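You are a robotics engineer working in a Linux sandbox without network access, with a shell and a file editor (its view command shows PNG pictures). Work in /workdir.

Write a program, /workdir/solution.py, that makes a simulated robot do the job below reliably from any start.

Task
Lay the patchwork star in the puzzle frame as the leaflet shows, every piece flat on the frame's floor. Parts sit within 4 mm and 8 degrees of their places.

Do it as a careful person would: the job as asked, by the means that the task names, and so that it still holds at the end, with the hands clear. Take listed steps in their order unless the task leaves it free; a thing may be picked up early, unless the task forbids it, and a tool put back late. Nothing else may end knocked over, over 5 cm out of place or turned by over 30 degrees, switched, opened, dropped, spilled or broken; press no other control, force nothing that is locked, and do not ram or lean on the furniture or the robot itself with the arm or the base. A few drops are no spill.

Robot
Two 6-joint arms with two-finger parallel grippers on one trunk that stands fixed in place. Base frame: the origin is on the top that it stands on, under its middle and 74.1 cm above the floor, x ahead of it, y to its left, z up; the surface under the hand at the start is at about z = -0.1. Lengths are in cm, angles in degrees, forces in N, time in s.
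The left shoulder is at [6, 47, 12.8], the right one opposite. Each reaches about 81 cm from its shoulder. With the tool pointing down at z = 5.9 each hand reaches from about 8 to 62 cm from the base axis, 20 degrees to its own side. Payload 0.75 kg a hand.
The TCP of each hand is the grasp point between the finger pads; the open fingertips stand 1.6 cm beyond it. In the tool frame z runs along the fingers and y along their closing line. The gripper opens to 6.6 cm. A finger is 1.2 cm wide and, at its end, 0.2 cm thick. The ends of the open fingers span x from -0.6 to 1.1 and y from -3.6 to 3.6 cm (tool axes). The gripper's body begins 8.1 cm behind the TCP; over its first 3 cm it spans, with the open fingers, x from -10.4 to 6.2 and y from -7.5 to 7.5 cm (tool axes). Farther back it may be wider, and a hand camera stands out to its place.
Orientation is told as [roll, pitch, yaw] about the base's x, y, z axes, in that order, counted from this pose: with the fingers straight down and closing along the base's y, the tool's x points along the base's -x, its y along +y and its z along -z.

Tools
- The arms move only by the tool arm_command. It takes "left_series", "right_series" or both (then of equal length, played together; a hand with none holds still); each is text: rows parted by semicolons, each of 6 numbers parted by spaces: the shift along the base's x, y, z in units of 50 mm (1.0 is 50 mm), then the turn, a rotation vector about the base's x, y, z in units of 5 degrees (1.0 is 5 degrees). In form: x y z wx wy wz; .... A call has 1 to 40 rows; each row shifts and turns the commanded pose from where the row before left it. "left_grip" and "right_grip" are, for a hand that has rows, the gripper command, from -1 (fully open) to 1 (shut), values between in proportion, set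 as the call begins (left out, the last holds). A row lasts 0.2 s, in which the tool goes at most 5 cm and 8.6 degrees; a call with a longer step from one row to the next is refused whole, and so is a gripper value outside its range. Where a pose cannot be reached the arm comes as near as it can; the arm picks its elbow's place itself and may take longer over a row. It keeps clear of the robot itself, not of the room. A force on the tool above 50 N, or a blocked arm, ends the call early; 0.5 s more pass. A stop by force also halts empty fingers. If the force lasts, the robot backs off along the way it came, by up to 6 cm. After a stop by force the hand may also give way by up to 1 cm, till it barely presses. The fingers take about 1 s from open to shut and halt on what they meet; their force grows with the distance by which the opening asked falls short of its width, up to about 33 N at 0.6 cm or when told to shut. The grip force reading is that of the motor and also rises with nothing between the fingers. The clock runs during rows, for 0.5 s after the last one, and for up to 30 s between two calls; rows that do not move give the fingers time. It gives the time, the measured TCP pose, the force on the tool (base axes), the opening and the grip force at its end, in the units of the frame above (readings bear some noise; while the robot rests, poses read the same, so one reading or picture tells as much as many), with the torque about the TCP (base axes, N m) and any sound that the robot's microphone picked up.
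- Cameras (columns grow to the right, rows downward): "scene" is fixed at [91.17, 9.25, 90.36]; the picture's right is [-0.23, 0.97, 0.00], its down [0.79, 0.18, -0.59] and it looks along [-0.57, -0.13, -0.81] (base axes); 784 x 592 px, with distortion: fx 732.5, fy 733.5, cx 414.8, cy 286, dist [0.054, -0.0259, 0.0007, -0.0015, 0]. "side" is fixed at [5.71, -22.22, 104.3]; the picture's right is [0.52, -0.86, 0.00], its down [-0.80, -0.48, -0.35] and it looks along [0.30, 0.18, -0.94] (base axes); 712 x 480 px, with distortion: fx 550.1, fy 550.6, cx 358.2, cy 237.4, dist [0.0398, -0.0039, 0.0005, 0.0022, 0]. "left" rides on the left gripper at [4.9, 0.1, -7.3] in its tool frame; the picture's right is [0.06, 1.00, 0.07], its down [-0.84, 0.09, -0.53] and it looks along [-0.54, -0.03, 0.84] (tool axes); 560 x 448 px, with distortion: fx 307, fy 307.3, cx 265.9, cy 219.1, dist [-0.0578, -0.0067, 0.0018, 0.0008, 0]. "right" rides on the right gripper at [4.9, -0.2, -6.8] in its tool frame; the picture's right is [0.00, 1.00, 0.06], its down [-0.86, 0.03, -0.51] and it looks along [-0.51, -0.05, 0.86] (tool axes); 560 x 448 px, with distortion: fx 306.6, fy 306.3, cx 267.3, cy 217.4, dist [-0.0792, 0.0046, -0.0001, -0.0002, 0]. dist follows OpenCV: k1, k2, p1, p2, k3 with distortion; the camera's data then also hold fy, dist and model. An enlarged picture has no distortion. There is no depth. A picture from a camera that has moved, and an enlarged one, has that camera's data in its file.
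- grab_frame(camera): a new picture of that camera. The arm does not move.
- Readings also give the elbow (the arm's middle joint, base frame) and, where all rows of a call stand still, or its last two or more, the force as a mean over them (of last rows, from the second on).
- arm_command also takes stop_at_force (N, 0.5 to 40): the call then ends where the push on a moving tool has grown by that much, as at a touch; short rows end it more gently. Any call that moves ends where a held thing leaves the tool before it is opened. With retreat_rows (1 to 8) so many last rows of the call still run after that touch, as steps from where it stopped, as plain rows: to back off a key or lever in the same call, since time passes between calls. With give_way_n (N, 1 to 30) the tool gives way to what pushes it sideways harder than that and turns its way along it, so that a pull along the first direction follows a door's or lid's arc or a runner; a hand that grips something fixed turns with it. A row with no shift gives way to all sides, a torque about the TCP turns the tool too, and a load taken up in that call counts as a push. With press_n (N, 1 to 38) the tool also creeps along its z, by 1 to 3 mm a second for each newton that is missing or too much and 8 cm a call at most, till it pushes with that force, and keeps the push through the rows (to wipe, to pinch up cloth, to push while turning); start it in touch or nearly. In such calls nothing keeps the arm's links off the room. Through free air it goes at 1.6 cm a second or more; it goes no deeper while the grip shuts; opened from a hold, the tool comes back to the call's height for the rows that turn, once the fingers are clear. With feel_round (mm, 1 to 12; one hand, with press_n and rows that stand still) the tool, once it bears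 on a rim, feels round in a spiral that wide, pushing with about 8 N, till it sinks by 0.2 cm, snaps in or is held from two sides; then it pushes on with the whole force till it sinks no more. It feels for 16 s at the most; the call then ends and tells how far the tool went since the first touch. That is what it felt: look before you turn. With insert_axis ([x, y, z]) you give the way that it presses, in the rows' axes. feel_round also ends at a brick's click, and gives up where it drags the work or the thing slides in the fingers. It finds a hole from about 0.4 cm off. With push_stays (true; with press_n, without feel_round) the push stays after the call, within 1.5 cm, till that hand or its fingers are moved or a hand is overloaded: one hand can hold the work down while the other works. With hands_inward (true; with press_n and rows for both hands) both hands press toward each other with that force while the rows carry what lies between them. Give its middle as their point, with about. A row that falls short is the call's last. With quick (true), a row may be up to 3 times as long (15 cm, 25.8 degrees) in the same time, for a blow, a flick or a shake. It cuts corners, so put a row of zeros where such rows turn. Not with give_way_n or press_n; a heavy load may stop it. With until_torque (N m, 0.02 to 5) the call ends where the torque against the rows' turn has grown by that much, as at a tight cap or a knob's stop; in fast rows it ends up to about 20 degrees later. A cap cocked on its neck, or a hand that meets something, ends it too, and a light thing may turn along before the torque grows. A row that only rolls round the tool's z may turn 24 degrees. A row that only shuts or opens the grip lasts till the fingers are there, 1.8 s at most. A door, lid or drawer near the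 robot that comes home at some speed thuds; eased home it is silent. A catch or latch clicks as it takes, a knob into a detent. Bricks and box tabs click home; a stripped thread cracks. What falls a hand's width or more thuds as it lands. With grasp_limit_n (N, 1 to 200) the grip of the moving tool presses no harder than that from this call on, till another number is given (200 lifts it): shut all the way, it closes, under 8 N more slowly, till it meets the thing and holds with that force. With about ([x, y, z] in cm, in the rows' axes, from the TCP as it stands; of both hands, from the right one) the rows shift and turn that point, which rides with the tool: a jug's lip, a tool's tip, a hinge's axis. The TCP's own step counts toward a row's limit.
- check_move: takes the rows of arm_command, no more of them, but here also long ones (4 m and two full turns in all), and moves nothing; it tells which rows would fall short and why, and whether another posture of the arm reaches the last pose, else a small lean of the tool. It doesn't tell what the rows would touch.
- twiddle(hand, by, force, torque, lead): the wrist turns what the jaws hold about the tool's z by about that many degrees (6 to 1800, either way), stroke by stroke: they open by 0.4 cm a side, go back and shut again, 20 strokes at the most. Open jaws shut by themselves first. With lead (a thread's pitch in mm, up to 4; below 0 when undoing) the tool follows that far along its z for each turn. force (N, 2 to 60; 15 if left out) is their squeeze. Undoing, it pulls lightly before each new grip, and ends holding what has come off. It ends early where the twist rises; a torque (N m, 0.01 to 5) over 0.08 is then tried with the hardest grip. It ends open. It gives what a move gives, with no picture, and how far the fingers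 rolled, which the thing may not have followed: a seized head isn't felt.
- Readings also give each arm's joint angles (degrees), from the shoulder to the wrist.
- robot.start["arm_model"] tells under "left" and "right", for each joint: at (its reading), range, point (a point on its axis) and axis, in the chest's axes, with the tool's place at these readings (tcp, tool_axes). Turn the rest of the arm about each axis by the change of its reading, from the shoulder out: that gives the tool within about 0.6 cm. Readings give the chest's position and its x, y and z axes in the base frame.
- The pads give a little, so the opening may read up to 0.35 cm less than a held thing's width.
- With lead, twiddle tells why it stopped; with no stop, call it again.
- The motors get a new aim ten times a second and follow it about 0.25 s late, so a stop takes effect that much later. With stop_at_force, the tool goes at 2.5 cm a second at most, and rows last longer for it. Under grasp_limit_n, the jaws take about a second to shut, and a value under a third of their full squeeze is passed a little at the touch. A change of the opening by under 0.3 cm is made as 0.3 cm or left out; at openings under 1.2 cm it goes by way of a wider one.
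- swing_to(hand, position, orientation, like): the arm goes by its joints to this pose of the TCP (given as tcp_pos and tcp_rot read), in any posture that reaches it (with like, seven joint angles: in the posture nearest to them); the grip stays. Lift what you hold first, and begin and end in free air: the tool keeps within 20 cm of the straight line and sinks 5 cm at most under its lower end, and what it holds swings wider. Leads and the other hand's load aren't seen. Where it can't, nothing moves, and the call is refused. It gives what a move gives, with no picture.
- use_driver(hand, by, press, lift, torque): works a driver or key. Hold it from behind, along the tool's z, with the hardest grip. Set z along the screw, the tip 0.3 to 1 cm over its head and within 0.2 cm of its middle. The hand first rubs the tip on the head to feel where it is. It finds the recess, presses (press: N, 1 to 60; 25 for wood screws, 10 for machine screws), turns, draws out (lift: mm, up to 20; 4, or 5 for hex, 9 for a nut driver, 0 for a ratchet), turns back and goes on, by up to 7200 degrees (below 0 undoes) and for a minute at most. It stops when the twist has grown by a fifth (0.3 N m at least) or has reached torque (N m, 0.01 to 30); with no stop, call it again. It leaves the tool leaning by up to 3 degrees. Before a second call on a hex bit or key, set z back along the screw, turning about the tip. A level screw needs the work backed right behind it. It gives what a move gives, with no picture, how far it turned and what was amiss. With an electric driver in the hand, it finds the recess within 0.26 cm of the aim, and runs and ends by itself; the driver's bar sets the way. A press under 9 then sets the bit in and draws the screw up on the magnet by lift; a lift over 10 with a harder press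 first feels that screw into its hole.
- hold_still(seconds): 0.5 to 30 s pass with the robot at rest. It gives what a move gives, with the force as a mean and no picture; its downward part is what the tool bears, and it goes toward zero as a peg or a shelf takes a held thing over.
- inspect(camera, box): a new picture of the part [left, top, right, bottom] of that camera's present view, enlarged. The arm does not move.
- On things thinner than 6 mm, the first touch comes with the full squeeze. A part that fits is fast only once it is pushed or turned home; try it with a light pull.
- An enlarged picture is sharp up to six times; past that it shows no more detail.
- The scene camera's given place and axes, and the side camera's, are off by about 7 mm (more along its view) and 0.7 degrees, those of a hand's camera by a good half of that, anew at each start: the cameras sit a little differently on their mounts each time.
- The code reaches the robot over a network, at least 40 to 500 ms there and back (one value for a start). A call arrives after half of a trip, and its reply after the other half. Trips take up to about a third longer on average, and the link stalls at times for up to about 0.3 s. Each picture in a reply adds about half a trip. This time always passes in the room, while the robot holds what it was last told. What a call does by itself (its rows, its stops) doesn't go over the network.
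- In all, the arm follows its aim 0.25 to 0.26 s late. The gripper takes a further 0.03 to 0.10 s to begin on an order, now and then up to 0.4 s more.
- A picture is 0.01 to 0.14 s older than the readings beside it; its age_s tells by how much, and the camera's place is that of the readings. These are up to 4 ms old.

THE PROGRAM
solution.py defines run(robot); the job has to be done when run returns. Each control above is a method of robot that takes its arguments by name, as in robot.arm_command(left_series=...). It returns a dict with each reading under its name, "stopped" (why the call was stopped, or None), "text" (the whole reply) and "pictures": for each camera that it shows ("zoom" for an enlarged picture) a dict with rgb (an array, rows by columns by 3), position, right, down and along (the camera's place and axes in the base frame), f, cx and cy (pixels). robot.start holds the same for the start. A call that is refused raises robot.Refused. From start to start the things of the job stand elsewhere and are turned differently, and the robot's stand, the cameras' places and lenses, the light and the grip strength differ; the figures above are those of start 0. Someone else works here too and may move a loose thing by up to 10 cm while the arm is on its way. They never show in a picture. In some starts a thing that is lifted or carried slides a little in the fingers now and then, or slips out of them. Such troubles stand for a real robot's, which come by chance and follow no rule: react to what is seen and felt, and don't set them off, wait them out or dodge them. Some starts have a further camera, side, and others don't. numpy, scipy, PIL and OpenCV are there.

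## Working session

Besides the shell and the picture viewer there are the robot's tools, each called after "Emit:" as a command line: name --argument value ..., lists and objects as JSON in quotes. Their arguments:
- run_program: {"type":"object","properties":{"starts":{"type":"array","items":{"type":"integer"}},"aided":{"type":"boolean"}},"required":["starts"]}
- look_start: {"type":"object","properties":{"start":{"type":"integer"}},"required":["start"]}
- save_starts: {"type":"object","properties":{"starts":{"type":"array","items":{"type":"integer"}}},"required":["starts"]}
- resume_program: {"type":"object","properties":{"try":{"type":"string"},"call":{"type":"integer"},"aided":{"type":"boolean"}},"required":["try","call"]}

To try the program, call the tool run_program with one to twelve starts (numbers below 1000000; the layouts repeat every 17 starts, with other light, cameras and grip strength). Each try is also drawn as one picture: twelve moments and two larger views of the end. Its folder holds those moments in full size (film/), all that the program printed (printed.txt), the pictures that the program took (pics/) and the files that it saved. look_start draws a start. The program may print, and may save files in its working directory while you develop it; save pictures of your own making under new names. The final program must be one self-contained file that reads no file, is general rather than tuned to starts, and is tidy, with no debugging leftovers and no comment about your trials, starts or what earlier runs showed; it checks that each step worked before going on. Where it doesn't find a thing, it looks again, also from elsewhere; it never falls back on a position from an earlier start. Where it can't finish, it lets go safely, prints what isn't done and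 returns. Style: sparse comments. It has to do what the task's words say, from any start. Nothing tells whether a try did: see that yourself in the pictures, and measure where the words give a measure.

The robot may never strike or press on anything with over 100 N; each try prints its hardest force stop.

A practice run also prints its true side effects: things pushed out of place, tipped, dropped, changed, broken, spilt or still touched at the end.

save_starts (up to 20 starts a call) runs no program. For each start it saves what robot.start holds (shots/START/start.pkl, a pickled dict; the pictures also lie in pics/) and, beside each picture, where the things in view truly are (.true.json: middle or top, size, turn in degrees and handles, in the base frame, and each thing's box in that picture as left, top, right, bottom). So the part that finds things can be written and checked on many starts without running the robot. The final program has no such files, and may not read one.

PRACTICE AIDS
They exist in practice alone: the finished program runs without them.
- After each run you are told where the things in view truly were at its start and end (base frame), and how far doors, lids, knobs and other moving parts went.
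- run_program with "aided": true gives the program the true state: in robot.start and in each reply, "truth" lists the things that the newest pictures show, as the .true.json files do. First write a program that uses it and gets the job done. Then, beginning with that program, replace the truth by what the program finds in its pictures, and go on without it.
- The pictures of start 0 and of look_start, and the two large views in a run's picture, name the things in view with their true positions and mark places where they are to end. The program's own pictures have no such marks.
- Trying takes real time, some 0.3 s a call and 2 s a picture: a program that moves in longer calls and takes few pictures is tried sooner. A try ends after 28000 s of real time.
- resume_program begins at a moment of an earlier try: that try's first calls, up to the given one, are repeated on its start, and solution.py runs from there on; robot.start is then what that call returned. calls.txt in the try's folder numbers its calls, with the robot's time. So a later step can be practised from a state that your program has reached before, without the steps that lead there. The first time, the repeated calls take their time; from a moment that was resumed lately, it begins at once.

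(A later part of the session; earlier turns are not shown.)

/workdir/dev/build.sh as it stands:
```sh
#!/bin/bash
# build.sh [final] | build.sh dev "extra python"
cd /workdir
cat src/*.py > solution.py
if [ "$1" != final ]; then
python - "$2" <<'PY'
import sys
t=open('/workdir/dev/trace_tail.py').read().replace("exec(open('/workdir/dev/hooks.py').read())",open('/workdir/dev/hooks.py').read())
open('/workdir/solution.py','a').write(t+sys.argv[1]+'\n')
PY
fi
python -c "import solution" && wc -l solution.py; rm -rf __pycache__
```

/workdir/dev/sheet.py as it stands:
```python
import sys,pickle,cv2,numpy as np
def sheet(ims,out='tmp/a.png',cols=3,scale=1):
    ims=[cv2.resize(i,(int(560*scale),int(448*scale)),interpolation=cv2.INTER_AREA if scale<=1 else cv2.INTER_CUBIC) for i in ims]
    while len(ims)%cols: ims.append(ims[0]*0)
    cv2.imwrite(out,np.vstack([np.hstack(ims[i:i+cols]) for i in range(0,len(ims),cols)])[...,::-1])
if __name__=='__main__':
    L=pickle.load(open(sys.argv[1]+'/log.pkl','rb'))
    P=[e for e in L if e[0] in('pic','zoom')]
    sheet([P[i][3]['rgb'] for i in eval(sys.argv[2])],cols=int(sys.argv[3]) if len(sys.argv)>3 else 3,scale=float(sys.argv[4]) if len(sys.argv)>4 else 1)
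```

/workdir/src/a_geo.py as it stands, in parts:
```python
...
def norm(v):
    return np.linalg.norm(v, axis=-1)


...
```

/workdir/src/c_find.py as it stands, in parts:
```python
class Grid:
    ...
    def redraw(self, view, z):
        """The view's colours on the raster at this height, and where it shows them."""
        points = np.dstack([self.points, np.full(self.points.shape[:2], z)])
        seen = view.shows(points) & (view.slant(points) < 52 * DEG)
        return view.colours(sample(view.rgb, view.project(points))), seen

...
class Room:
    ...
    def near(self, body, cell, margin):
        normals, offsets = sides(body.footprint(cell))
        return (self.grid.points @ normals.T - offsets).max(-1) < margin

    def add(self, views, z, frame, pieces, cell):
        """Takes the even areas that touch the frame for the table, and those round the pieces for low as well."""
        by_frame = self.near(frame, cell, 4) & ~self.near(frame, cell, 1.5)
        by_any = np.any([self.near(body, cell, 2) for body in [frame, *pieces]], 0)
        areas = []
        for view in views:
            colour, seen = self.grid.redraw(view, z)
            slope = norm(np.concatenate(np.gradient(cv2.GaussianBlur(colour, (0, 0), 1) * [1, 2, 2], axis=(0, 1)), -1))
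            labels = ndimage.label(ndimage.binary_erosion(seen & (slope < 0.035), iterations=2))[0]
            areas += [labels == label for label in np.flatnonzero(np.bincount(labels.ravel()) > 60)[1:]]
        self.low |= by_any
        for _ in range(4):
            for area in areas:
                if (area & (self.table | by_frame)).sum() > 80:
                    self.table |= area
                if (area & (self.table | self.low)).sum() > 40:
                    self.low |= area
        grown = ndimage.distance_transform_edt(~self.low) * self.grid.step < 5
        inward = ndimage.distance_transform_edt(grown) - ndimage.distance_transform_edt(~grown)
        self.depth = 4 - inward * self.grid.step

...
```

```bash
cd /workdir && cat runs/015_start4/trace.txt | head -150; cat dev/replay.py dev/show.py
```

```text
[17 40s]   frame l guess True sup 1.00 n235 sides 8 all 1.00 n235  cell 4.428 (37.06 1.17 2.07 y3 t0.0)
[19 44s]   frame l  True sup 1.00 n242 sides 8 all 1.00 n242 [ 1.6 -1.5 -3.   0.5  0.2  0. ] cell 4.375 (37.14 1.14 2.09 y5 t0.0)
[21 48s]   frame l  True sup 1.00 n220 sides 8 all 1.00 n220 [-1.  -1.   1.5 -0.1 -0.2 -0.1] cell 4.393 (37.11 1.07 1.83 y4 t0.0)
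[23 53s]   frame l  True sup 1.00 n243 sides 8 all 1.00 n243 [-1.3  1.1 -1.4  0.1 -0.1  0. ] cell 4.389 (37.15 0.93 1.72 y4 t0.0)
[40 91s]   frame r  True sup 1.00 n217 sides 8 all 1.00 n217 [ 9.4 11.7  2.5  2.3  0.6 -3.7] cell 4.393 (36.75 0.62 1.64 y4 t0.0)
[42 96s]   frame r  True sup 1.00 n248 sides 8 all 1.00 n248 [ 0.  -0.1 -0.1 -0.1 -0.  -0.1] cell 4.393 (36.73 0.61 1.67 y4 t0.0)
[44 101s]   frame r  True sup 1.00 n214 sides 8 all 1.00 n214 [-0.5  0.3  0.1 -0.1 -0.1  0. ] cell 4.393 (36.77 0.63 1.67 y4 t0.0)
[46 105s]   frame r  True sup 1.00 n246 sides 8 all 1.00 n246 [0.7 0.  0.3 0.1 0.1 0.1] cell 4.393 (36.72 0.58 1.70 y4 t0.0)
[50 128s]   frame r  True sup 1.00 n210 sides 7 all 1.00 n210 [ 0.3 -0.1 -0.3  0.   0.2  0. ] cell 4.391 (36.71 0.58 1.70 y4 t0.0)
[52 136s]   frame r  True sup 1.00 n232 sides 8 all 1.00 n232 [ 1.   1.4  0.3 -0.1  0.3  0. ] cell 4.391 (36.59 0.51 1.72 y3 t0.0)
[55 154s]   frame l  True sup 1.00 n235 sides 7 all 1.00 n235 [ 0.6 -0.   0.1  0.3 -0.1  0.2] cell 4.390 (36.62 0.49 1.71 y3 t0.0)
[57 162s]   frame l  True sup 1.00 n198 sides 6 all 1.00 n198 [-0.1 -0.6  0.5 -0.  -0.  -0.1] cell 4.392 (36.66 0.49 1.72 y3 t0.0)
[57 162s] left seat [ 0.44 -0.06 -0.32] [0.   0.05 0.08] [-0.63  0.43 -0.09  4.6  -1.35 -0.65]
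[57 162s] right seat [ 0.48  0.16 -0.46] [0.   0.05 0.07] [-0.3   0.15 -0.48  1.62 -1.22  3.63]
[57 162s] cell 4.392202170288883 4.39651596847781 vs truth [0.76 0.49 0.02] -0.6 tilt 0 first red pieces 17
[57 162s]     red (22.72 35.60 0.87 y-56 t0.0) vs truth [ 0.31  0.69 -0.1 ] 0.6 tilt 0
[57 162s]     blue (33.54 39.03 0.74 y11 t0.0) vs truth [ 0.41  0.67 -0.23] -0.1 tilt 0
[57 162s]     blue (34.27 31.68 1.00 y44 t0.2) vs truth [0.29 0.89 0.03] 0.2 tilt 0
[57 162s]     green (42.62 40.60 0.88 y14 t0.1) vs truth [10.22 17.8  -0.09] 44.6 tilt 0
[57 162s]     blue (42.16 31.12 0.90 y40 t0.1) vs truth [ 0.23  0.83 -0.07] -0.8 tilt 0
[57 162s]     green (33.07 23.56 0.99 y59 t0.2) vs truth [0.67 0.76 0.02] -0.2 tilt 0
[57 162s]     red (43.66 21.04 0.97 y-131 t0.0) vs truth [0.53 0.73 0.  ] 0.3 tilt 0
[57 162s]     blue (28.38 19.86 0.82 y4 t0.1) vs truth [ 0.55  0.52 -0.15] -0.4 tilt 0
[57 162s]     green (10.85 13.43 0.50 y20 t0.0) vs truth [0.65 0.53 0.03] -0.1 tilt 0
[57 162s]     yellow (44.51 -22.59 1.00 y81 t0.0) vs truth [0.91 0.51 0.03] -0.1 tilt 0
[57 162s]     white (28.60 -39.55 0.86 y144 t0.0) vs truth [ 0.98  0.52 -0.11] -0.3 tilt 0
[57 162s]     white (35.82 -25.30 0.85 y-43 t0.0) vs truth [ 0.96  0.65 -0.12] 0.4 tilt 0
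[57 162s]     white (35.79 -38.51 0.88 y-170 t0.1) vs truth [ 0.97  0.51 -0.09] -0.0 tilt 0
[57 162s]     green (42.89 -37.42 0.87 y49 t0.1) vs truth [ 32.69 -50.32   0.4 ] 29.5 tilt 0
[57 162s]     red (47.94 -33.42 0.85 y-77 t0.0) vs truth [ 1.11  0.66 -0.13] -0.5 tilt 0
[57 162s]     red (50.83 -36.95 0.83 y110 t0.0) vs truth [ 1.11  0.68 -0.14] 0.3 tilt 0
[57 162s]     white (15.67 -20.57 0.59 y144 t0.1) vs truth [0.95 0.31 0.12] -0.1 tilt 0
[60 174s] TAKE green left (10.85 13.16 0.61 y20 t0.0) -> (29.70 6.68 1.91 y3 t0.0) slot 1 cost 0.21 yaw 0 lean 0 vs truth [0.65 0.26 0.14] -0.2 tilt 0
[64 180s]   piece sup 1.00 n62 sides 4 all 1.00 n62 [-0.8  0.  -0.  -0.  -0.  -0.1]
[65 182s]     settle True 1 [ 0.4  0.7 -3.5 -0.6 -0.2  0.1] [0.9, 0.6, 0.7]
[66 182s]   piece sup 1.00 n61 sides 4 all 1.00 n61 [ 0.1  0.1  0.1  0.  -0.   0. ]
[68 186s]     settle True 2 [ 0.8 -0.7  0.6 -0.7 -0.2 -0. ] [1.3, -1.9, -0.2]
[69 186s]   piece sup 1.00 n61 sides 4 all 1.00 n61 [-0.2 -0.4  0.3 -0.   0.  -0. ]
[71 189s]   piece sup 1.00 n56 sides 4 all 1.00 n56 [-0.4  1.   0.1 -0.1  0.2 -0.1]
[71 189s]   held 1.14 knob [-0.1 -0.  -1. ] axis [-0.2  0.7]
[75 197s]   inhand sup 1.00 n56 sides 4 all 1.00 n56 [ 0.1  0.  -0.2 -0.  -0.1  0.1] knob [ 0.  -0.  -1.3] axis [-0.2  0.6]
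[75 197s]   frame l  True sup 0.94 n156 sides 8 all 0.94 n156 [ 1.1  1.4 -0.  -0.1  0.1  0.1] cell 4.391 (36.61 0.46 1.69 y4 t0.0)
[76 199s]     settle True 1 [-1.3 -0.3 -0.2  0.  -0.3  0.2] [-1.4, 1.0, 0.5]
[78 201s]   inhand sup 1.00 n56 sides 4 all 1.00 n56 [ 0.  -0.  -0.1 -0.  -0.1 -0. ] knob [ 0.1 -0.1 -1.3] axis [-0.1  0.6]
[78 201s]   frame l  True sup 0.99 n92 sides 3 all 0.99 n92 [ 0.  -0.3 -0.1  0.  -0.   0. ] cell 4.391 (36.61 0.46 1.71 y4 t0.0)
[80 203s]     settle True 2 [-0.2 -0.  -0.4 -0.1 -0.  -0.2] [0.8, -0.2, 1.1]
[84 208s]     settle True 3 [-0.3  0.6 -0.4 -0.4 -0.4  0.2] [2.3, -3.5, -0.3]
[85 208s]   inhand sup 1.00 n56 sides 4 all 1.00 n56 [ 0.1  0.1 -0.2 -0.   0.   0. ] knob [ 0.1  0.  -1.5] axis [-0.1  0.6]
[85 208s]   frame l  True sup 0.96 n100 sides 4 all 0.96 n100 [ 0.3  0.4 -0.5  0.1 -0.1 -0.1] cell 4.387 (36.59 0.44 1.71 y4 t0.0)
[97 222s]     settle False 12 [ 0.3  0.2  0.6 -1.2 -0.6  0.1] [1.6, -2.4, 0.2]
[100 225s]     settle True 3 [ 0.8 -0.1 -0.7 -1.3 -0.7  0. ] [0.2, 1.1, -0.3]
[105 234s]   frame l  True sup 1.00 n284 sides 8 all 1.00 n338 [ 0.9 -1.4  0.2 -0.2  0.1 -0.1] cell 4.389 (36.53 0.52 1.69 y4 t0.0)
[105 234s] LAID green moved [ 0.8 -0.9 -1.2 -1.3 -0.7 -0. ] off [0.69 0.02 0.02 0.14] from aim 1.3 open 16 known 17 vs truth [0.77 0.36 0.01] -0.5 tilt 0 frame vs truth [ 0.73  0.42 -0.01] -0.3 tilt 0
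[107 238s] TAKE green left (33.09 23.27 0.95 y58 t0.0) -> (42.67 7.51 1.89 y94 t0.0) slot 0 cost 0.22 yaw 0 lean 0 vs truth [ 0.69  0.47 -0.02] -0.6 tilt 0
[111 244s]   piece sup 0.98 n63 sides 4 all 0.98 n63 [-0.2 -0.3  0.2 -0.1  0.  -0.2]
[112 246s]     settle True 1 [-0.9 -0.3 -1.5 -0.7 -0.5 -0.3] [-1.1, 0.9, 0.2]
[113 246s]   piece sup 1.00 n63 sides 4 all 1.00 n63 [-0.  -0.3  0.3 -0.2  0.1  0.1]
[114 249s]     settle True 1 [ 0.3 -0.4 -0.5 -0.6 -0.5  0.2] [0.9, -0.5, 2.0]
[115 249s]   piece sup 1.00 n61 sides 4 all 1.00 n61 [ 0.3  0.2 -0.2 -0.1  0.  -0.2]
[117 252s]   piece sup 1.00 n56 sides 4 all 1.00 n56 [-0.9  0.6 -0.  -0.1  0.   0.1]
[117 252s]   held 1.14 knob [-0.7 -0.1  0. ] axis [-0.1  0.7]
[121 260s]   inhand sup 1.00 n55 sides 4 all 1.00 n55 [-0.2  0.   0.2  0.   0.  -0. ] knob [-0.9 -0.   0.3] axis [-0.2  0.7]
[121 260s]   frame l  True sup 1.00 n92 sides 4 all 1.00 n123 [ 0.2 -1.4  0.2  0.1  0.  -0.1] cell 4.387 (36.42 0.56 1.71 y4 t0.0)
[122 261s]     settle True 1 [ 1.7  0.1  3.  -0.3 -0.5 -0. ] [2.4, -2.7, -0.5]
[124 263s]   inhand sup 1.00 n56 sides 4 all 1.00 n56 [-0.   0.1  0.3 -0.  -0.1  0. ] knob [-0.9  0.1  0.5] axis [-0.1  0.7]
[124 263s]   frame l  True sup 0.94 n86 sides 4 all 0.95 n109 [-0.1 -0.   0.4  0.1 -0.1  0. ] cell 4.389 (36.42 0.56 1.71 y4 t0.0)
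[126 266s]     settle True 2 [ 0.6 -0.2  1.  -0.5  0.2  0.1] [0.6, 0.1, 0.8]
[128 268s]     settle True 1 [-0.6  0.9 -0.7 -0.6  0.1  0.1] [0.8, -1.2, 0.6]
[129 268s]   inhand sup 1.00 n56 sides 4 all 1.00 n56 [ 0.  -0.1 -0.1 -0.   0.  -0. ] knob [-0.9 -0.   0.5] axis [-0.1  0.7]
[129 268s]   frame l  True sup 0.90 n83 sides 4 all 0.92 n98 [-0.2 -0.   0.2 -0.  -0.2 -0. ] cell 4.390 (36.42 0.57 1.72 y4 t0.0)
[135 275s]     settle True 6 [-0.1  0.5 -0.  -0.9 -0.4 -0.1] [1.3, -2.3, 0.9]
[137 277s]     settle True 2 [-0.   0.1 -0.7 -1.  -0.4 -0.1] [-1.8, 1.7, 0.8]
[142 287s]   frame l  True sup 1.00 n116 sides 6 all 1.00 n207 [-1.4 -0.9 -0.  -0.  -0.   0.1] cell 4.391 (36.47 0.67 1.71 y4 t0.0)
[142 287s] LAID green moved [ 0.5  0.3 -1.1 -1.  -0.4 -0. ] off [1.09 0.01 0.   0.13] from aim 0.5 open 15 known 17 vs truth [0.68 0.45 0.04] -0.0 tilt 0 frame vs truth [0.67 0.47 0.01] -0.2 tilt 0
[145 300s] TAKE green right (42.63 -37.59 1.09 y50 t0.0) -> (30.34 -6.34 1.91 y94 t0.0) slot 2 cost 0.37 yaw 0 lean 0 vs truth [  0.63 -44.89  -0.78] -44.3 tilt 0
[149 306s]   piece sup 1.00 n56 sides 4 all 1.00 n56 [-0.2  0.1 -0.   0.1 -0.   0.1]
[150 308s]     settle True 1 [-0.1 -1.  -2.3  0.1 -0.4 -0. ] [-0.4, 0.7, 0.4]
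[151 308s]   piece sup 1.00 n54 sides 4 all 1.00 n54 [ 0.2  0.2  0.3 -0.   0.  -0.1]
[152 310s]     settle True 1 [ 0.7 -0.2 -1.   0.1 -0.6 -0.1] [0.9, 0.0, 1.2]
[153 310s]   piece sup 1.00 n56 sides 4 all 1.00 n56 [ 0.1 -0.4 -0.3  0.  -0.  -0.1]
[155 313s]   piece sup 1.00 n50 sides 4 all 1.00 n50 [-1.1  1.2  0.  -0.1  0.1 -0. ]
[155 313s]   held 1.14 knob [-1.4  0.1 -0.3] axis [0.8 0.7]
[159 323s]   inhand sup 0.94 n48 sides 4 all 0.94 n48 [-0.3 -0.2 -0.   0.   0.2 -0. ] knob [-1.7 -0.1 -0.3] axis [0.6 0.7]
[159 323s]   frame r  True sup 0.97 n159 sides 7 all 0.98 n176 [-0.5  0.1 -0.8  0.1 -0.5 -0.3] cell 4.389 (36.45 0.70 1.78 y4 t0.0)
[161 326s]     settle True 2 [-0.1  0.2  0.2  0.7 -0.1  0. ] [-1.4, -0.4, -0.5]
[163 328s]   inhand sup 1.00 n49 sides 4 all 1.00 n49 [ 0.1  0.1  0.1 -0.   0.1  0. ] knob [-1.7  0.1 -0.2] axis [0.5 0.7]
[163 328s]   frame r  True sup 0.84 n129 sides 4 all 0.86 n145 [-0.1  0.6 -1.2  0.1  0.  -0.2] cell 4.384 (36.48 0.78 1.85 y4 t0.0)
[164 329s]     settle True 1 [-0.4 -1.  -0.7  0.  -0.   0.2] [0.1, 1.0, 1.0]
[166 332s]     settle True 1 [-0.1 -0.4  0.5  0.8 -0.5 -0.2] [-0.4, 0.2, 1.1]
[167 332s]   inhand sup 1.00 n49 sides 4 all 1.00 n49 [ 0.1  0.   0.   0.   0.  -0. ] knob [-1.6  0.1 -0.2] axis [0.4 0.7]
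[167 332s]   frame r  True sup 0.88 n113 sides 3 all 0.89 n122 [-0.3 -0.1 -0.8  0.2  0.1  0. ] cell 4.380 (36.51 0.84 1.88 y4 t0.0)
[173 339s]     settle True 6 [ 0.2 -0.2  1.2  0.5 -0.7 -0. ] [1.7, 2.7, -0.5]
[174 340s]     settle True 1 [ 0.4  0.1 -0.6  0.6 -0.6 -0. ] [0.1, 0.4, -0.5]
[179 349s]   frame r  True sup 1.00 n235 sides 8 all 1.00 n331 [ 0.5  1.3  2.1 -0.4 -0.  -0.2] cell 4.380 (36.44 0.74 1.81 y4 t0.0)
[179 349s] LAID green moved [ 0.5 -0.8 -1.7  0.6 -0.7 -0. ] off [1.2  0.1  0.05 0.16] from aim 0.4 open 14 known 17 vs truth [  1.7  -12.49   0.12] 0.0 tilt 0 frame vs truth [0.64 0.74 0.11] 0.2 tilt 0
[182 365s] TAKE green left (42.50 40.63 0.96 y13 t0.0) -> (43.48 -5.34 2.00 y-86 t0.0) slot 3 cost 6.85 yaw -130 lean -28 vs truth [ 0.6  33.53 -0.91] 9.5 tilt 0
[186 372s]   piece sup 0.98 n42 sides 4 all 0.98 n42 [-0.4 -0.2 -0.5 -0.  -0.   0.4]
[187 374s]     settle True 1 [ 1.2 -0.1  0.8 -0.4 -0.9  0.5] [-0.6, 0.7, 0.7]
[188 374s]   piece sup 1.00 n47 sides 4 all 1.00 n47 [-0.2 -0.  -0.4  0.  -0.  -0.2]
[190 378s]     settle True 2 [ 0.4  0.2  0.1  0.5 -0.9 -0.4] [-2.6, 0.3, 0.1]
[191 378s]   piece sup 0.84 n64 sides 3 all 0.84 n64 [ 0.  -0.1 -0.  -0.   0.  -0.3]
[193 380s]   piece sup 0.83 n59 sides 2 all 0.83 n59 [-0.   0.4  0.1 -0.   0.1  0.3]
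[193 380s]   held 1.12 knob [ 0.4 -0.3  0.2] axis [26.4 -0.2]
[197 391s]   inhand sup 0.95 n59 sides 4 all 0.95 n59 [-0.1  0.2 -0.1  0.   0.  -0. ] knob [ 0.3 -0.1  0.1] axis [26.3 -0.2]
[197 391s]   frame l  True sup 0.97 n91 sides 3 all 0.97 n91 [-0.4  0.4 -0.1  0.1  0.  -0.2] cell 4.382 (36.48 0.71 1.82 y4 t0.0)
[198 393s]     settle True 1 [ 0.   0.2 -3.4  0.2 -0.   0.5] [0.6, -0.8, 1.9]
[200 395s]   inhand sup 0.93 n59 sides 4 all 0.93 n59 [ 0.1  0.1 -0.   0.1 -0.  -0.2] knob [ 0.4 -0.1  0.1] axis [26.3 -0.2]
[200 395s]   frame l  True sup 0.92 n106 sides 3 all 0.92 n106 [-0.2  0.2  0.7  0.1 -0.   0. ] cell 4.384 (36.53 0.67 1.82 y4 t0.0)
[202 398s]     settle True 2 [ 0.9  0.  -0.8 -0.2 -0.1 -0.3] [0.9, 0.9, -0.1]
[207 403s]     settle True 4 [ 0.1  0.5 -0.9 -0.8 -0.1  0.1] [-0.4, 1.5, -0.4]
[208 403s]   inhand sup 0.93 n58 sides 3 all 0.93 n58 [ 0.1 -0.1 -0.   0.4 -0.  -0.8] knob [ 0.5 -0.1  0.1] axis [26.4 -0.2]
[208 403s]   frame l  True sup 0.96 n141 sides 4 all 0.96 n141 [ 0.3  0.7  0.7 -0.   0.1 -0. ] cell 4.387 (36.56 0.63 1.80 y4 t0.0)
[220 417s]     settle False 12 [ 0.8 -0.7  0.6  0.7  1.   0. ] [-1.2, 1.5, 2.0]
[223 421s]     settle False 3 [ 0.2  0.7 -1.5  1.3  1.   0.4] [1.9, -2.1, 5.2]
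[229 432s]   frame l  True sup 1.00 n113 sides 8 all 1.00 n195 [-1.5  1.9 -1.2 -0.2  0.1 -0.2] cell 4.390 (36.64 0.47 1.79 y4 t0.0)
[229 432s] LAID green moved [-0.2  0.5 -2.1  1.3  1.   1. ] off [0.19 0.02 0.   0.45] from aim 1.5 open 13 known 17 vs truth [  1.6  -12.52   0.11] 0.8 tilt 0 frame vs truth [0.74 0.67 0.09] 0.3 tilt 0
[233 452s] TAKE white right (35.84 -38.68 1.17 y-170 t0.1) -> (37.19 -6.83 1.98 y-131 t0.0) slot 6 cost 0.35 yaw 50 lean 0 vs truth [1.02 0.34 0.2 ] -0.4 tilt 0
[237 458s]   piece sup 1.00 n69 sides 3 all 1.00 n69 [-0.3  0.  -0.7 -0.  -0.2  0.1]
[239 461s]     settle True 2 [-0.8 -0.6 -1.2  0.1 -1.  -0.1] [0.6, -0.3, 1.4]
[240 461s]   piece sup 0.98 n63 sides 3 all 0.98 n63 [-0.2 -0.4 -0.2  0.  -0.   0. ]
[242 465s]     settle True 2 [ 0.3  1.2  0.  -0.  -0.6  0.3] [0.8, -0.3, -1.0]
[243 465s]   piece sup 0.98 n54 sides 3 all 0.98 n54 [ 0.5 -0.3 -0.1  0.  -0.  -0. ]
[245 468s]   piece sup 1.00 n63 sides 2 all 1.00 n63 [ 0.5 -0.2 -0.   0.2 -0.2 -0.2]
[245 468s]   held 1.13 knob [ 0.7 -0.1  1.1] axis [-0.3 -0.2]
[249 478s]   inhand sup 0.88 n66 sides 2 all 0.88 n66 [ 1.5  0.2  0.1  0.1 -0.  -4.7] knob [2.2 0.1 1.2] axis [-0.3 -0.1]
[249 478s]   frame r  True sup 1.00 n110 sides 5 all 1.00 n220 [ 0.2  1.6  0.7 -0.2  0.3  0.1] cell 4.391 (36.57 0.36 1.78 y4 t0.0)
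[250 481s]     settle True 1 [ 0.7  0.2 -0.5  0.5 -0.7 -0.8] [2.9, 3.8, -0.8]
[252 483s]   inhand sup 0.87 n68 sides 2 all 0.87 n68 [-0.1  0.   0.   0.1  0.  -0.2] knob [2.1 0.1 1.3] axis [-0.4 -0. ]
[252 483s]   frame r  True sup 1.00 n89 sides 4 all 1.00 n212 [-0.1  0.1 -0.5 -0.1  0.   0. ] cell 4.390 (36.57 0.35 1.78 y4 t0.0)
[253 484s]     settle True 1 [-0.1 -0.   0.1  0.1 -0.   0.1] [-1.3, -0.2, 0.8]
[256 488s]     settle True 2 [-0.2  0.4 -1.5  0.6 -0.5  0.2] [-3.3, -2.6, 4.6]
[257 488s]   inhand sup 0.90 n67 sides 2 all 0.90 n67 [ 0.1  0.1  0.   0.1  0.  -0.2] knob [2.2 0.2 1.3] axis [-0.4  0. ]
[257 488s]   frame r  True sup 1.00 n74 sides 4 all 1.00 n199 [-0.1  0.2  0.1 -0.  -0.  -0. ] cell 4.390 (36.57 0.34 1.78 y4 t0.0)
[269 502s]     settle True 12 [-0.1  0.1  0.7  0.3 -0.8  0.1] [-2.3, 4.1, 9.5]
[270 503s]     settle True 1 [-0.2  0.6 -0.3  0.4 -0.9  0.3] [-3.8, 2.9, 12.4]
[276 514s]   frame r  True sup 1.00 n123 sides 5 all 1.00 n275 [-1.4  1.7  0.   0.1  0.  -0.3] cell 4.390 (36.66 0.21 1.77 y5 t0.0)
[276 514s] LAID white moved [ 1.1 -0.4 -0.7  0.4 -0.9  0.7] off [1.01 0.03 0.02 0.03] from aim 0.3 open 12 known 17 vs truth [0.55 0.59 0.09] -0.4 tilt 0 frame vs truth [0.56 0.61 0.07] -0.4 tilt 0
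[278 520s] TAKE white right (28.46 -39.59 1.21 y144 t0.1) -> (29.37 -0.38 1.96 y140 t0.0) slot 5 cost 0.40 yaw 140 lean 0 vs truth [0.84 0.48 0.24] -0.1 tilt 0
[282 526s]   piece sup 1.00 n77 sides 3 all 1.00 n77 [ 0.1 -0.5 -0.9  0.   0.1 -0. ]
[284 529s]     settle True 2 [-1.4  0.4 -1.8  0.4 -0.6 -0.2] [-0.2, 0.2, 1.0]
[285 529s]   piece sup 1.00 n82 sides 3 all 1.00 n82 [ 0.3  0.2 -0.2 -0.   0.   0. ]
[294 542s]     settle True 9 [ 0.  -0.6 -1.2 -0.   0.3 -0.2] [0.4, -0.5, -1.3]
[295 542s]   piece sup 1.00 n80 sides 3 all 1.00 n80 [ 0.4  0.  -0.1 -0.   0.   0. ]
[297 544s]   piece sup 1.00 n65 sides 3 all 1.00 n65 [-0.2 -0.2 -0.1  0.1  0.1 -0.1]
[297 544s]   held 1.13 knob [-0.6  0.   1.3] axis [-0.4  0.4]
[301 555s]   inhand sup 0.99 n67 sides 3 all 0.99 n67 [ 0.2  0.1  0.3  0.1  0.4 -3.3] knob [-0.5  0.2  1.6] axis [-0.8  0.6]
[301 555s]   frame r  True sup 0.99 n97 sides 4 all 0.96 n181 [ 0.3  0.1  0.2  0.1 -0.1  0.1] cell 4.390 (36.69 0.20 1.77 y5 t0.0)
[302 557s]     settle True 1 [ 0.1 -0.1 -2.6  0.2 -0.3 -0.7] [-1.5, -1.9, -0.4]
[304 560s]   inhand sup 0.99 n67 sides 3 all 0.99 n67 [-0.1  0.   0.2  0.1  0.2 -0.2] knob [-0.6  0.2  1.8] axis [-1.   0.7]
[304 560s]   frame r  True sup 1.00 n73 sides 4 all 0.98 n153 [-0.  -0.1 -0.1  0.  -0.   0. ] cell 4.390 (36.69 0.20 1.77 y5 t0.0)
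"""replay(run, stop) re-runs a recorded try offline up to call `stop`; returns the program's globals."""
import glob,pickle,cv2,numpy as np
class End(BaseException): pass
class Fake:
    class Refused(Exception): pass
    def __init__(s,run,stop=None):
        s.dir=f'/workdir/runs/{run}'; s.start,s.calls=pickle.load(open(s.dir+'/rec.pkl','rb')); s.i=0; s.stop=stop or len(s.calls)
        files=sorted([f for f in glob.glob(s.dir+'/pics/*.png') if '/000_' not in f],key=lambda f:int(f.split('/')[-1].split('_')[0]))
        idx=[i for i,c in enumerate(s.calls) if isinstance(c[2],dict) and c[2]['pictures']]
        s.files=dict(zip(idx,files)); s.complete=len(idx)==len(files)
    def reply(s,i):
        r=dict(s.calls[i][2]); r['pictures']={c:dict(p,rgb=cv2.imdecode(p['png'],1) if 'png' in p else cv2.imread(s.files[i])[...,::-1].copy()) for c,p in r['pictures'].items()}; return r
    def __getattr__(s,name):
        def f(**kw):
            if s.i>=s.stop: raise End()
            c=s.calls[s.i]; s.i+=1
            if c[0]!=name: print('diverged at',s.i); raise End()
            if isinstance(c[2],str): raise s.Refused(c[2])
            return s.reply(s.i-1)
        return f
def program(run=None):
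    f=f'/workdir/runs/{run}/solution.py' if run else '/workdir/solution.py'
    g={}; exec(compile(open(f).read(),f,'exec'),g); return g
def replay(run,stop=None,g=None):
    g=g or program(run); g['fake']=Fake(run,stop)
    try: g['run'](g['fake'],'/workdir/tmp/trace.txt',False)
    except End: pass
    return g
"""show.py RUN call [call ...] : draws the fits made on the pictures of those calls"""
import sys
from replay import *
from sheet import sheet
def collect(run,calls,g=None):
    g=g or program(run); old=g['fit']; got={}
    def fit(view,spreads,others,cell,*a,**k):
        r=old(view,spreads,others,cell,*a,**k); i=g['fake'].i
        if i in calls:
            if i not in got: got[i]=np.clip(view.rgb,0,255).astype(np.uint8).copy()
            im=got[i]; m=(view.clear>0.5).astype(np.uint8); im[(m-cv2.erode(m,np.ones((3,3))))>0]=(255,0,255)
            for b,e in r[0].items():
                if e.count:
                    for p,ok in zip(view.project(g['apply'](b.pose,e.local*cell)),e.good):
                        cv2.circle(im,tuple(int(v) for v in np.round(p*16)),12,(0,255,255) if ok else (255,0,0),-1,cv2.LINE_AA,4)
        return r
    g['fit']=fit; replay(run,max(calls),g); ims=[]
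    for c in calls:
        im=got[c] if c in got else next(iter(g['fake'].reply(c-1)['pictures'].values()))['rgb']
        cv2.putText(im,str(c),(5,440),0,.6,(255,255,0),1,cv2.LINE_AA); ims.append(im)
    return g,ims
def room_image(job):
    r=job.room; im=np.zeros(r.table.shape+(3,),np.uint8); im[r.depth<-1]=(70,70,70); im[r.low]=(140,140,140); im[r.table]=(0,170,0); im[r.depth>0]//=2; im[r.depth>0,0]+=90
    for b in [job.scene.frame]+job.scene.pieces:
        cv2.polylines(im,[((b.footprint(job.scene.cell)-r.grid.low)/r.grid.step)[:,::-1].astype(np.int32)],True,(255,255,255))
    out=np.zeros((448,560,3),np.uint8); out[:im.shape[0],:im.shape[1]]=im[::-1,::-1]; return out
if __name__=='__main__':
    calls=[int(c) for c in sys.argv[2:] if c.isdigit()]; g,ims=collect(sys.argv[1],calls,program() if 'new' in sys.argv else None)
    if 'room' in sys.argv: ims.append(room_image(g['_G']['job']))
    sheet(ims,'../tmp/a.png',cols=min(3,len(ims)) if len(ims)!=4 else 2,scale=1 if len(ims)>2 else 1.4)
```

View /workdir/start0/pics/000_scene.png

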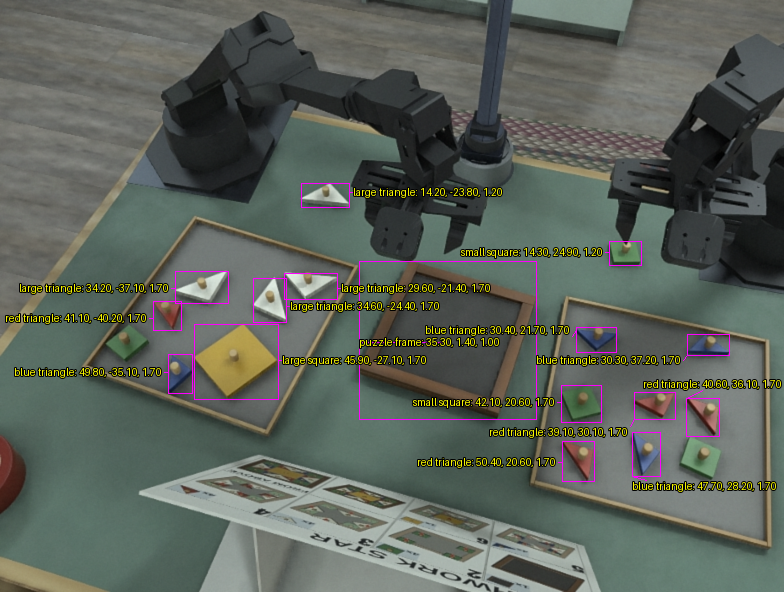

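```bash
cd /workdir && sed -n '150,400p' runs/015_start4/trace.txt | grep -v "  piece\|  frame" | cut -c1-170; python - <<'E'
import pickle
s,c=pickle.load(open('runs/015_start4/rec.pkl','rb'))
print(c[70][2]['text'][:1500]); print(c[69][2]['text'][:1500]); print(c[69][2].keys())
E
```

```text
[307 563s]     settle True 3 [ 0.1  0.3 -0.7 -0.3 -0.1  0.1] [-0.7, -2.4, -0.5]
[309 566s]     settle True 1 [ 0.   0.6  0.9  0.5 -0.5  0. ] [0.4, 0.1, 1.0]
[310 566s]   inhand sup 1.00 n67 sides 3 all 1.00 n67 [-0.  -0.   0.1  0.1  0.  -0.1] knob [-0.6  0.2  1.9] axis [-1.   0.7]
[311 567s]     settle True 1 [-0.4 -0.1  0.6  0.8 -0.9  0.1] [1.0, 0.9, 1.2]
[314 570s]     settle False 3 [-0.4  0.  -1.3  0.8 -0.8  0.1] [1.3, 0.0, 2.9]
[319 580s] LAID white moved [ 0.4 -0.1 -1.5  0.8 -0.8  0.1] off [0.98 0.01 0.   0.03] from aim 0.7 open 11 known 17 vs truth [0.6  0.63 0.09] -0.4 tilt 0 frame vs truth [
[321 585s] TAKE white right (35.63 -25.40 1.09 y-43 t0.0) -> (43.99 0.80 1.96 y-40 t0.0) slot 7 cost 1.55 yaw -50 lean -20 vs truth [0.86 0.55 0.12] 0.2 tilt 0
[326 594s]     settle True 1 [-0.   0.5 -1.6  0.2 -0.1  0. ] [0.2, -0.2, 1.6]
[329 597s]     settle True 2 [ 0.   0.4 -0.   0.8 -0.5 -0.4] [1.3, 0.6, 0.5]
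[332 600s]   held 1.13 knob [ 0.5 -0.2  0.3] axis [18.7 -0.2]
[336 608s]   inhand sup 0.90 n58 sides 2 all 0.90 n58 [ 0.1  0.   0.  -0.1  0.   0.2] knob [ 0.7 -0.2  0.3] axis [18.7 -0.2]
[337 610s]     settle True 1 [-0.1 -0.9  1.6  0.1 -0.2  0.2] [2.6, 3.5, -0.3]
[339 612s]   inhand sup 0.90 n59 sides 2 all 0.90 n59 [ 0.  0.  0. -0.  0.  0.] knob [ 0.7 -0.2  0.3] axis [18.7 -0.1]
[354 629s]     settle True 15 [-1.  -0.1 -0.  -0.3  0.1 -0. ] [1.2, 0.7, -0.5]
[360 636s]     settle False 5 [ 0.2  0.8  1.7  0.3 -0.4 -0.1] [2.0, 2.4, -0.9]
[361 636s]   inhand sup 0.90 n59 sides 2 all 0.90 n59 [ 0.  -0.   0.  -0.1  0.   0.4] knob [ 0.7 -0.2  0.3] axis [18.7 -0.1]
[362 638s]     settle True 1 [ 0.4 -0.1  0.2 -0.8  0.3  0.2] [1.6, 1.8, -0.3]
[365 641s]     settle False 3 [ 0.3 -0.6 -1.9 -0.7  0.6 -0. ] [-1.1, -0.3, 0.4]
[370 650s] LAID white moved [-0.7 -0.2 -2.2 -0.7  0.6  0.1] off [0.68 0.02 0.   0.05] from aim 0.9 open 10 known 17 vs truth [0.52 0.55 0.1 ] -0.3 tilt 0 frame vs truth [
[373 664s] TAKE white right (15.39 -20.39 0.56 y144 t0.1) -> (36.07 7.46 1.97 y50 t0.0) slot 4 cost 1.68 yaw 10 lean 20 vs truth [0.67 0.48 0.09] -0.3 tilt 0
[378 672s]     settle True 1 [ 0.4 -0.6 -2.8  0.6 -0.1 -0.1] [0.6, -0.3, 0.7]
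[381 677s]     settle True 2 [-0.5  0.4  0.3  0.6  0.2 -0.2] [0.4, 1.5, -0.4]
[384 679s]   held 1.13 knob [-0.6 -0.1 -0.2] axis [-19.1   0.4]
[388 689s]   inhand sup 0.86 n65 sides 3 all 0.86 n65 [-0.   0.1  0.  -0.2  0.  -0.1] knob [-0.7 -0.  -0.2] axis [-19.1   0.3]
[389 690s]     settle True 1 [-0.9  0.9 -0.4  0.7 -0.1  0.4] [2.7, 3.6, 0.1]
[391 692s]   inhand sup 0.85 n65 sides 3 all 0.85 n65 [ 0.1 -0.1 -0.1  0.  -0.   0.2] knob [-0.6 -0.2 -0.2] axis [-19.1   0.3]
[393 695s]     settle True 2 [-0.3 -0.6 -1.2 -0.1  0.3 -0.3] [-0.2, -0.1, 1.2]
[396 699s]     settle True 2 [-0.2 -0.4  0.9  0.5 -0.  -0.1] [-0.5, -1.5, -1.1]
[397 699s]   inhand sup 0.80 n65 sides 3 all 0.80 n65 [ 0.   0.1 -0.1 -0.  -0.   0.2] knob [-0.6 -0.1 -0.3] axis [-19.    0.2]
[400 703s]     settle True 3 [ 0.2 -0.   0.  -0.9  0.3 -0. ] [0.2, 1.2, 0.3]
[403 706s]     settle False 3 [-0.2 -0.2 -1.7 -0.9  0.3 -0. ] [-2.1, -2.8, 0.2]
[409 716s] LAID white moved [ 0.1 -0.3 -1.9 -0.9  0.3 -0.6] off [0.42 0.   0.01 0.37] from aim 0.8 open 9 known 17 vs truth [0.6  0.52 0.12] 0.0 tilt 0 frame vs truth [0.
[411 724s] TAKE red right (47.64 -33.26 1.73 y-77 t0.2) -> (40.00 -5.35 1.99 y-176 t0.0) slot 10 cost 0.38 yaw 0 lean 0 vs truth [0.8  0.8  0.76] 0.5 tilt 0
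[415 731s]     settle True 1 [ 0.1  0.4 -2.6  0.3 -0.7  0.4] [-0.6, 0.7, 0.7]
[420 738s]     settle True 4 [-0.4 -0.1 -0.5  0.3 -0.2 -0.2] [-1.9, -0.5, -0.7]
[423 740s]   held 1.14 knob [-0.3 -0.3  1.5] axis [-0.5 -0.2]
[428 758s]   inhand sup 0.70 n37 sides 3 all 0.70 n37 [-0.2  0.1  0.1  0.1  0.1 -0.4] knob [-0.5 -0.1  1.6] axis [-0.5 -0.1]
[430 761s]     settle True 2 [-0.4  0.4 -0.9  0.4  0.   0. ] [1.0, 0.3, 1.2]
[432 763s]   inhand sup 1.00 n38 sides 3 all 1.00 n38 [-0.1  0.   0.2  0.   0.1  0.1] knob [-0.6 -0.1  1.7] axis [-0.6 -0.1]
[434 766s]     settle True 2 [ 0.4 -0.7  0.7  0.2 -0.2 -0.2] [-0.3, 0.3, 0.5]
[436 768s]     settle True 1 [ 0.1 -0.8 -0.9  0.4 -0.2 -0.1] [1.8, 1.4, 1.0]
[437 768s]   inhand sup 0.97 n38 sides 3 all 0.97 n38 [-0.   0.   0.1  0.   0.   0.1] knob [-0.6 -0.1  1.8] axis [-0.7 -0.1]
[449 782s]     settle False 12 [-0.1  0.3 -0.5  1.1 -0.9  0.1] [-1.6, -2.2, -2.4]
[452 785s]     settle False 3 [-0.8 -1.3 -0.3  0.8 -0.8 -0.1] [-2.0, -2.8, 0.6]
[457 794s] LAID red moved [-0.3  0.3 -0.6  0.8 -0.8 -1.3] off [1.26 0.02 0.   0.94] from aim 2.1 open 8 known 17 vs truth [0.57 0.51 0.12] 0.2 tilt 0 frame vs truth [0.59
[461 814s] TAKE red left (43.51 20.87 0.86 y-131 t0.0) -> (31.06 -3.19 1.99 y94 t0.0) slot 9 cost 0.80 yaw -10 lean -10 vs truth [ 0.38  0.56 -0.11] 0.0 tilt 0
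[467 823s]     settle True 2 [ 0.1 -0.7  0.4 -0.1 -0.2 -0. ] [-1.6, 0.2, -0.5]
[471 828s]     settle True 3 [ 0.4  0.3  1.  -0.2 -0.6  0.1] [-1.0, 0.2, -1.2]
[474 830s]   held 1.13 knob [ 0.9  0.1 -0.9] axis [ 9.8 -0.5]
[479 847s]   inhand sup 1.00 n49 sides 3 all 1.00 n49 [-0.1 -0.1 -0.1  0.1 -0.  -0.3] knob [ 0.8  0.  -0.9] axis [ 9.9 -0.5]
[480 849s]     settle True 1 [ 0.8 -0.2 -1.6 -0.3 -0.3 -0.4] [-1.0, 0.2, 1.0]
[482 851s]   inhand sup 1.00 n49 sides 3 all 1.00 n49 [ 0. -0. -0. -0. -0. -0.] knob [ 0.9  0.  -1. ] axis [ 9.9 -0.5]
[484 853s]     settle True 2 [-0.1  0.5 -0.4 -0.4  0.1  0.2] [0.4, -0.5, 1.1]
[486 856s]     settle True 1 [-0.2  0.9 -0.2 -0.6 -0.2  0. ] [-0.5, 1.0, 2.3]
[487 856s]   inhand sup 0.91 n46 sides 2 all 0.91 n46 [-1.7 -1.  -0.3  0.1  0.1 -0.1] knob [-0.9 -0.9 -1.2] axis [ 9.8 -0.4]
[492 862s]     settle True 5 [ 0.5 -0.4 -1.1 -0.7 -0.2 -0. ] [-1.3, 2.5, 0.5]
[495 865s]     settle False 3 [ 0.4  1.9 -2.6 -0.4 -0.   0.3] [-0.1, 1.5, 8.2]
[501 876s] LAID red moved [ 0.2  1.5 -2.9 -0.3 -0.   1.9] off [1.51 0.02 0.02 1.59] from aim 0.4 open 7 known 17 vs truth [0.61 0.5  0.11] 1.8 tilt 0 frame vs truth [0.63
[503 884s] TAKE red left (22.70 35.39 0.90 y-57 t0.0) -> (33.29 5.68 1.98 y4 t0.0) slot 8 cost 1.04 yaw 0 lean -10 vs truth [ 0.29  0.48 -0.07] 0.1 tilt 0
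[507 890s] TROUBLE the piece is not where it was
[507 890s] Traceback (most recent call last):
  File "solution.py", line 1372, in run
    try: _run(rec)
         ~~~~^^^^^
  File "solution.py", line 1294, in run
    job.build()
    ~~~~~~~~~^^
  File "solution.py", line 1287, in build
    self.take(plan)
    ~~~~~~~~~^^^^^^
  File "solution.py", line 1323, in g
    r=f(s,*a,**k)
  File "solution.py", line 1194, in take
    self.sight_piece(arm, piece, spread_of(0.3, 0.1, 0.5, 2))
    ~~~~~~~~~~~~~~~~^^^^^^^^^^^^^^^^^^^^^^^^^^^^^^^^^^^^^^^^^
  File "solution.py", line 1323, in g
    r=f(s,*a,**k)
  File "solution.py", line 1208, in sight_piece
    raise Trouble("the piece is not where it was")
<run_path>.Trouble: the piece is not where it was

[507 890s] real 846 cpu 26 pics 119
taken
t: 189.0
left_tcp_pos: [10.44, 13.89, 2.8]
left_tcp_rot: [2.5, 3.6, 22.3]
left_wrist_force: [-0.3, 0.4, 2.0]
left_mean force: [0.13, -0.27, 1.47]
left_ft_torque: [0.0, 0.01, -0.02]
left_opening: 1.14
left_grasp_force: 24.8
left_joint angles: [79.9, 9.0, 0.0, 119.8, 5.1, 53.0, 99.0]
left_elbow: [7.79, 36.61, 41.51]
right_tcp_pos: [29.12, -47.53, 25.43]
right_tcp_rot: [-1.3, 1.0, 3.5]
right_wrist_force: [2.1, -0.7, 1.0]
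right_mean force: [2.02, 0.32, 1.36]
right_ft_torque: [-0.01, -0.03, -0.02]
right_opening: 6.6
right_grasp_force: 0.0
right_joint angles: [-0.1, -23.4, 0.0, 108.2, -1.4, 96.1, -3.8]
right_elbow: [-0.4, -47.0, 42.7]
left joints allow a turn about the tool's z of: [270.0, -70.0]
chest position: [0.01, -0.01, 12.8]
chest axes: [[1.0, 0.0, 0.0], [0.0, 1.0, 0.0], [0.0, 0.0, 1.0]]
dict_keys(['stopped', 'text', 't', 'left_tcp_pos', 'left_tcp_rot', 'left_wrist_force', 'left_mean force', 'left_ft_torque', 'left_opening', 'left_grasp_force', 'left_joint angles', 'left_elbow', 'right_tcp_pos', 'right_tcp_rot', 'right_wrist_force', 'right_mean force', 'right_ft_torque', 'right_opening', 'right_grasp_force', 'right_joint angles', 'right_elbow', "left joints allow a turn about the tool's z of", 'chest position', 'chest axes', 'truth', 'pictures'])
```

```bash
cd /workdir && python - <<'E'
import re
p='src/c_find.py'; s=open(p).read()
old=s[s.index('        """Takes the even areas that touch'):s.index('        grown = ndimage')]
new='''        """Takes even areas of the colour round the frame for the table, and those round the pieces for low as well."""
        by_frame = self.near(frame, cell, 4) & ~self.near(frame, cell, 1.5)
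        self.low |= np.any([self.near(body, cell, 2) for body in [frame, *pieces]], 0)
        areas, tints = [], []
        for view in views:
            colour, seen = self.grid.redraw(view, z)
            slope = norm(np.concatenate(np.gradient(cv2.GaussianBlur(colour, (0, 0), 1) * [1, 2, 2], axis=(0, 1)), -1))
            labels = ndimage.label(ndimage.binary_erosion(seen & (slope < 0.035), iterations=2))[0]
            tints.append(colour[by_frame & (labels > 0), 1:])
            for label in np.flatnonzero(np.bincount(labels.ravel()) > 60)[1:]:
                areas.append((labels == label, colour[labels == label, 1:].mean(0)))
        table_tint = np.median(np.vstack(tints), 0)
        for area, tint in areas * 4:
            if norm(tint - table_tint) < 0.05 and (area.sum() > 1000 or (area & self.low).sum() > 40):
                self.table |= area
            if (area & (self.table | self.low)).sum() > 40:
                self.low |= area
'''
open(p,'w').write(s.replace(old,new))
E
dev/build.sh dev && cd dev && rm -f ../tmp/a.png && python show.py 015_start4 50 57 room new
```

```text
1388 solution.py
```

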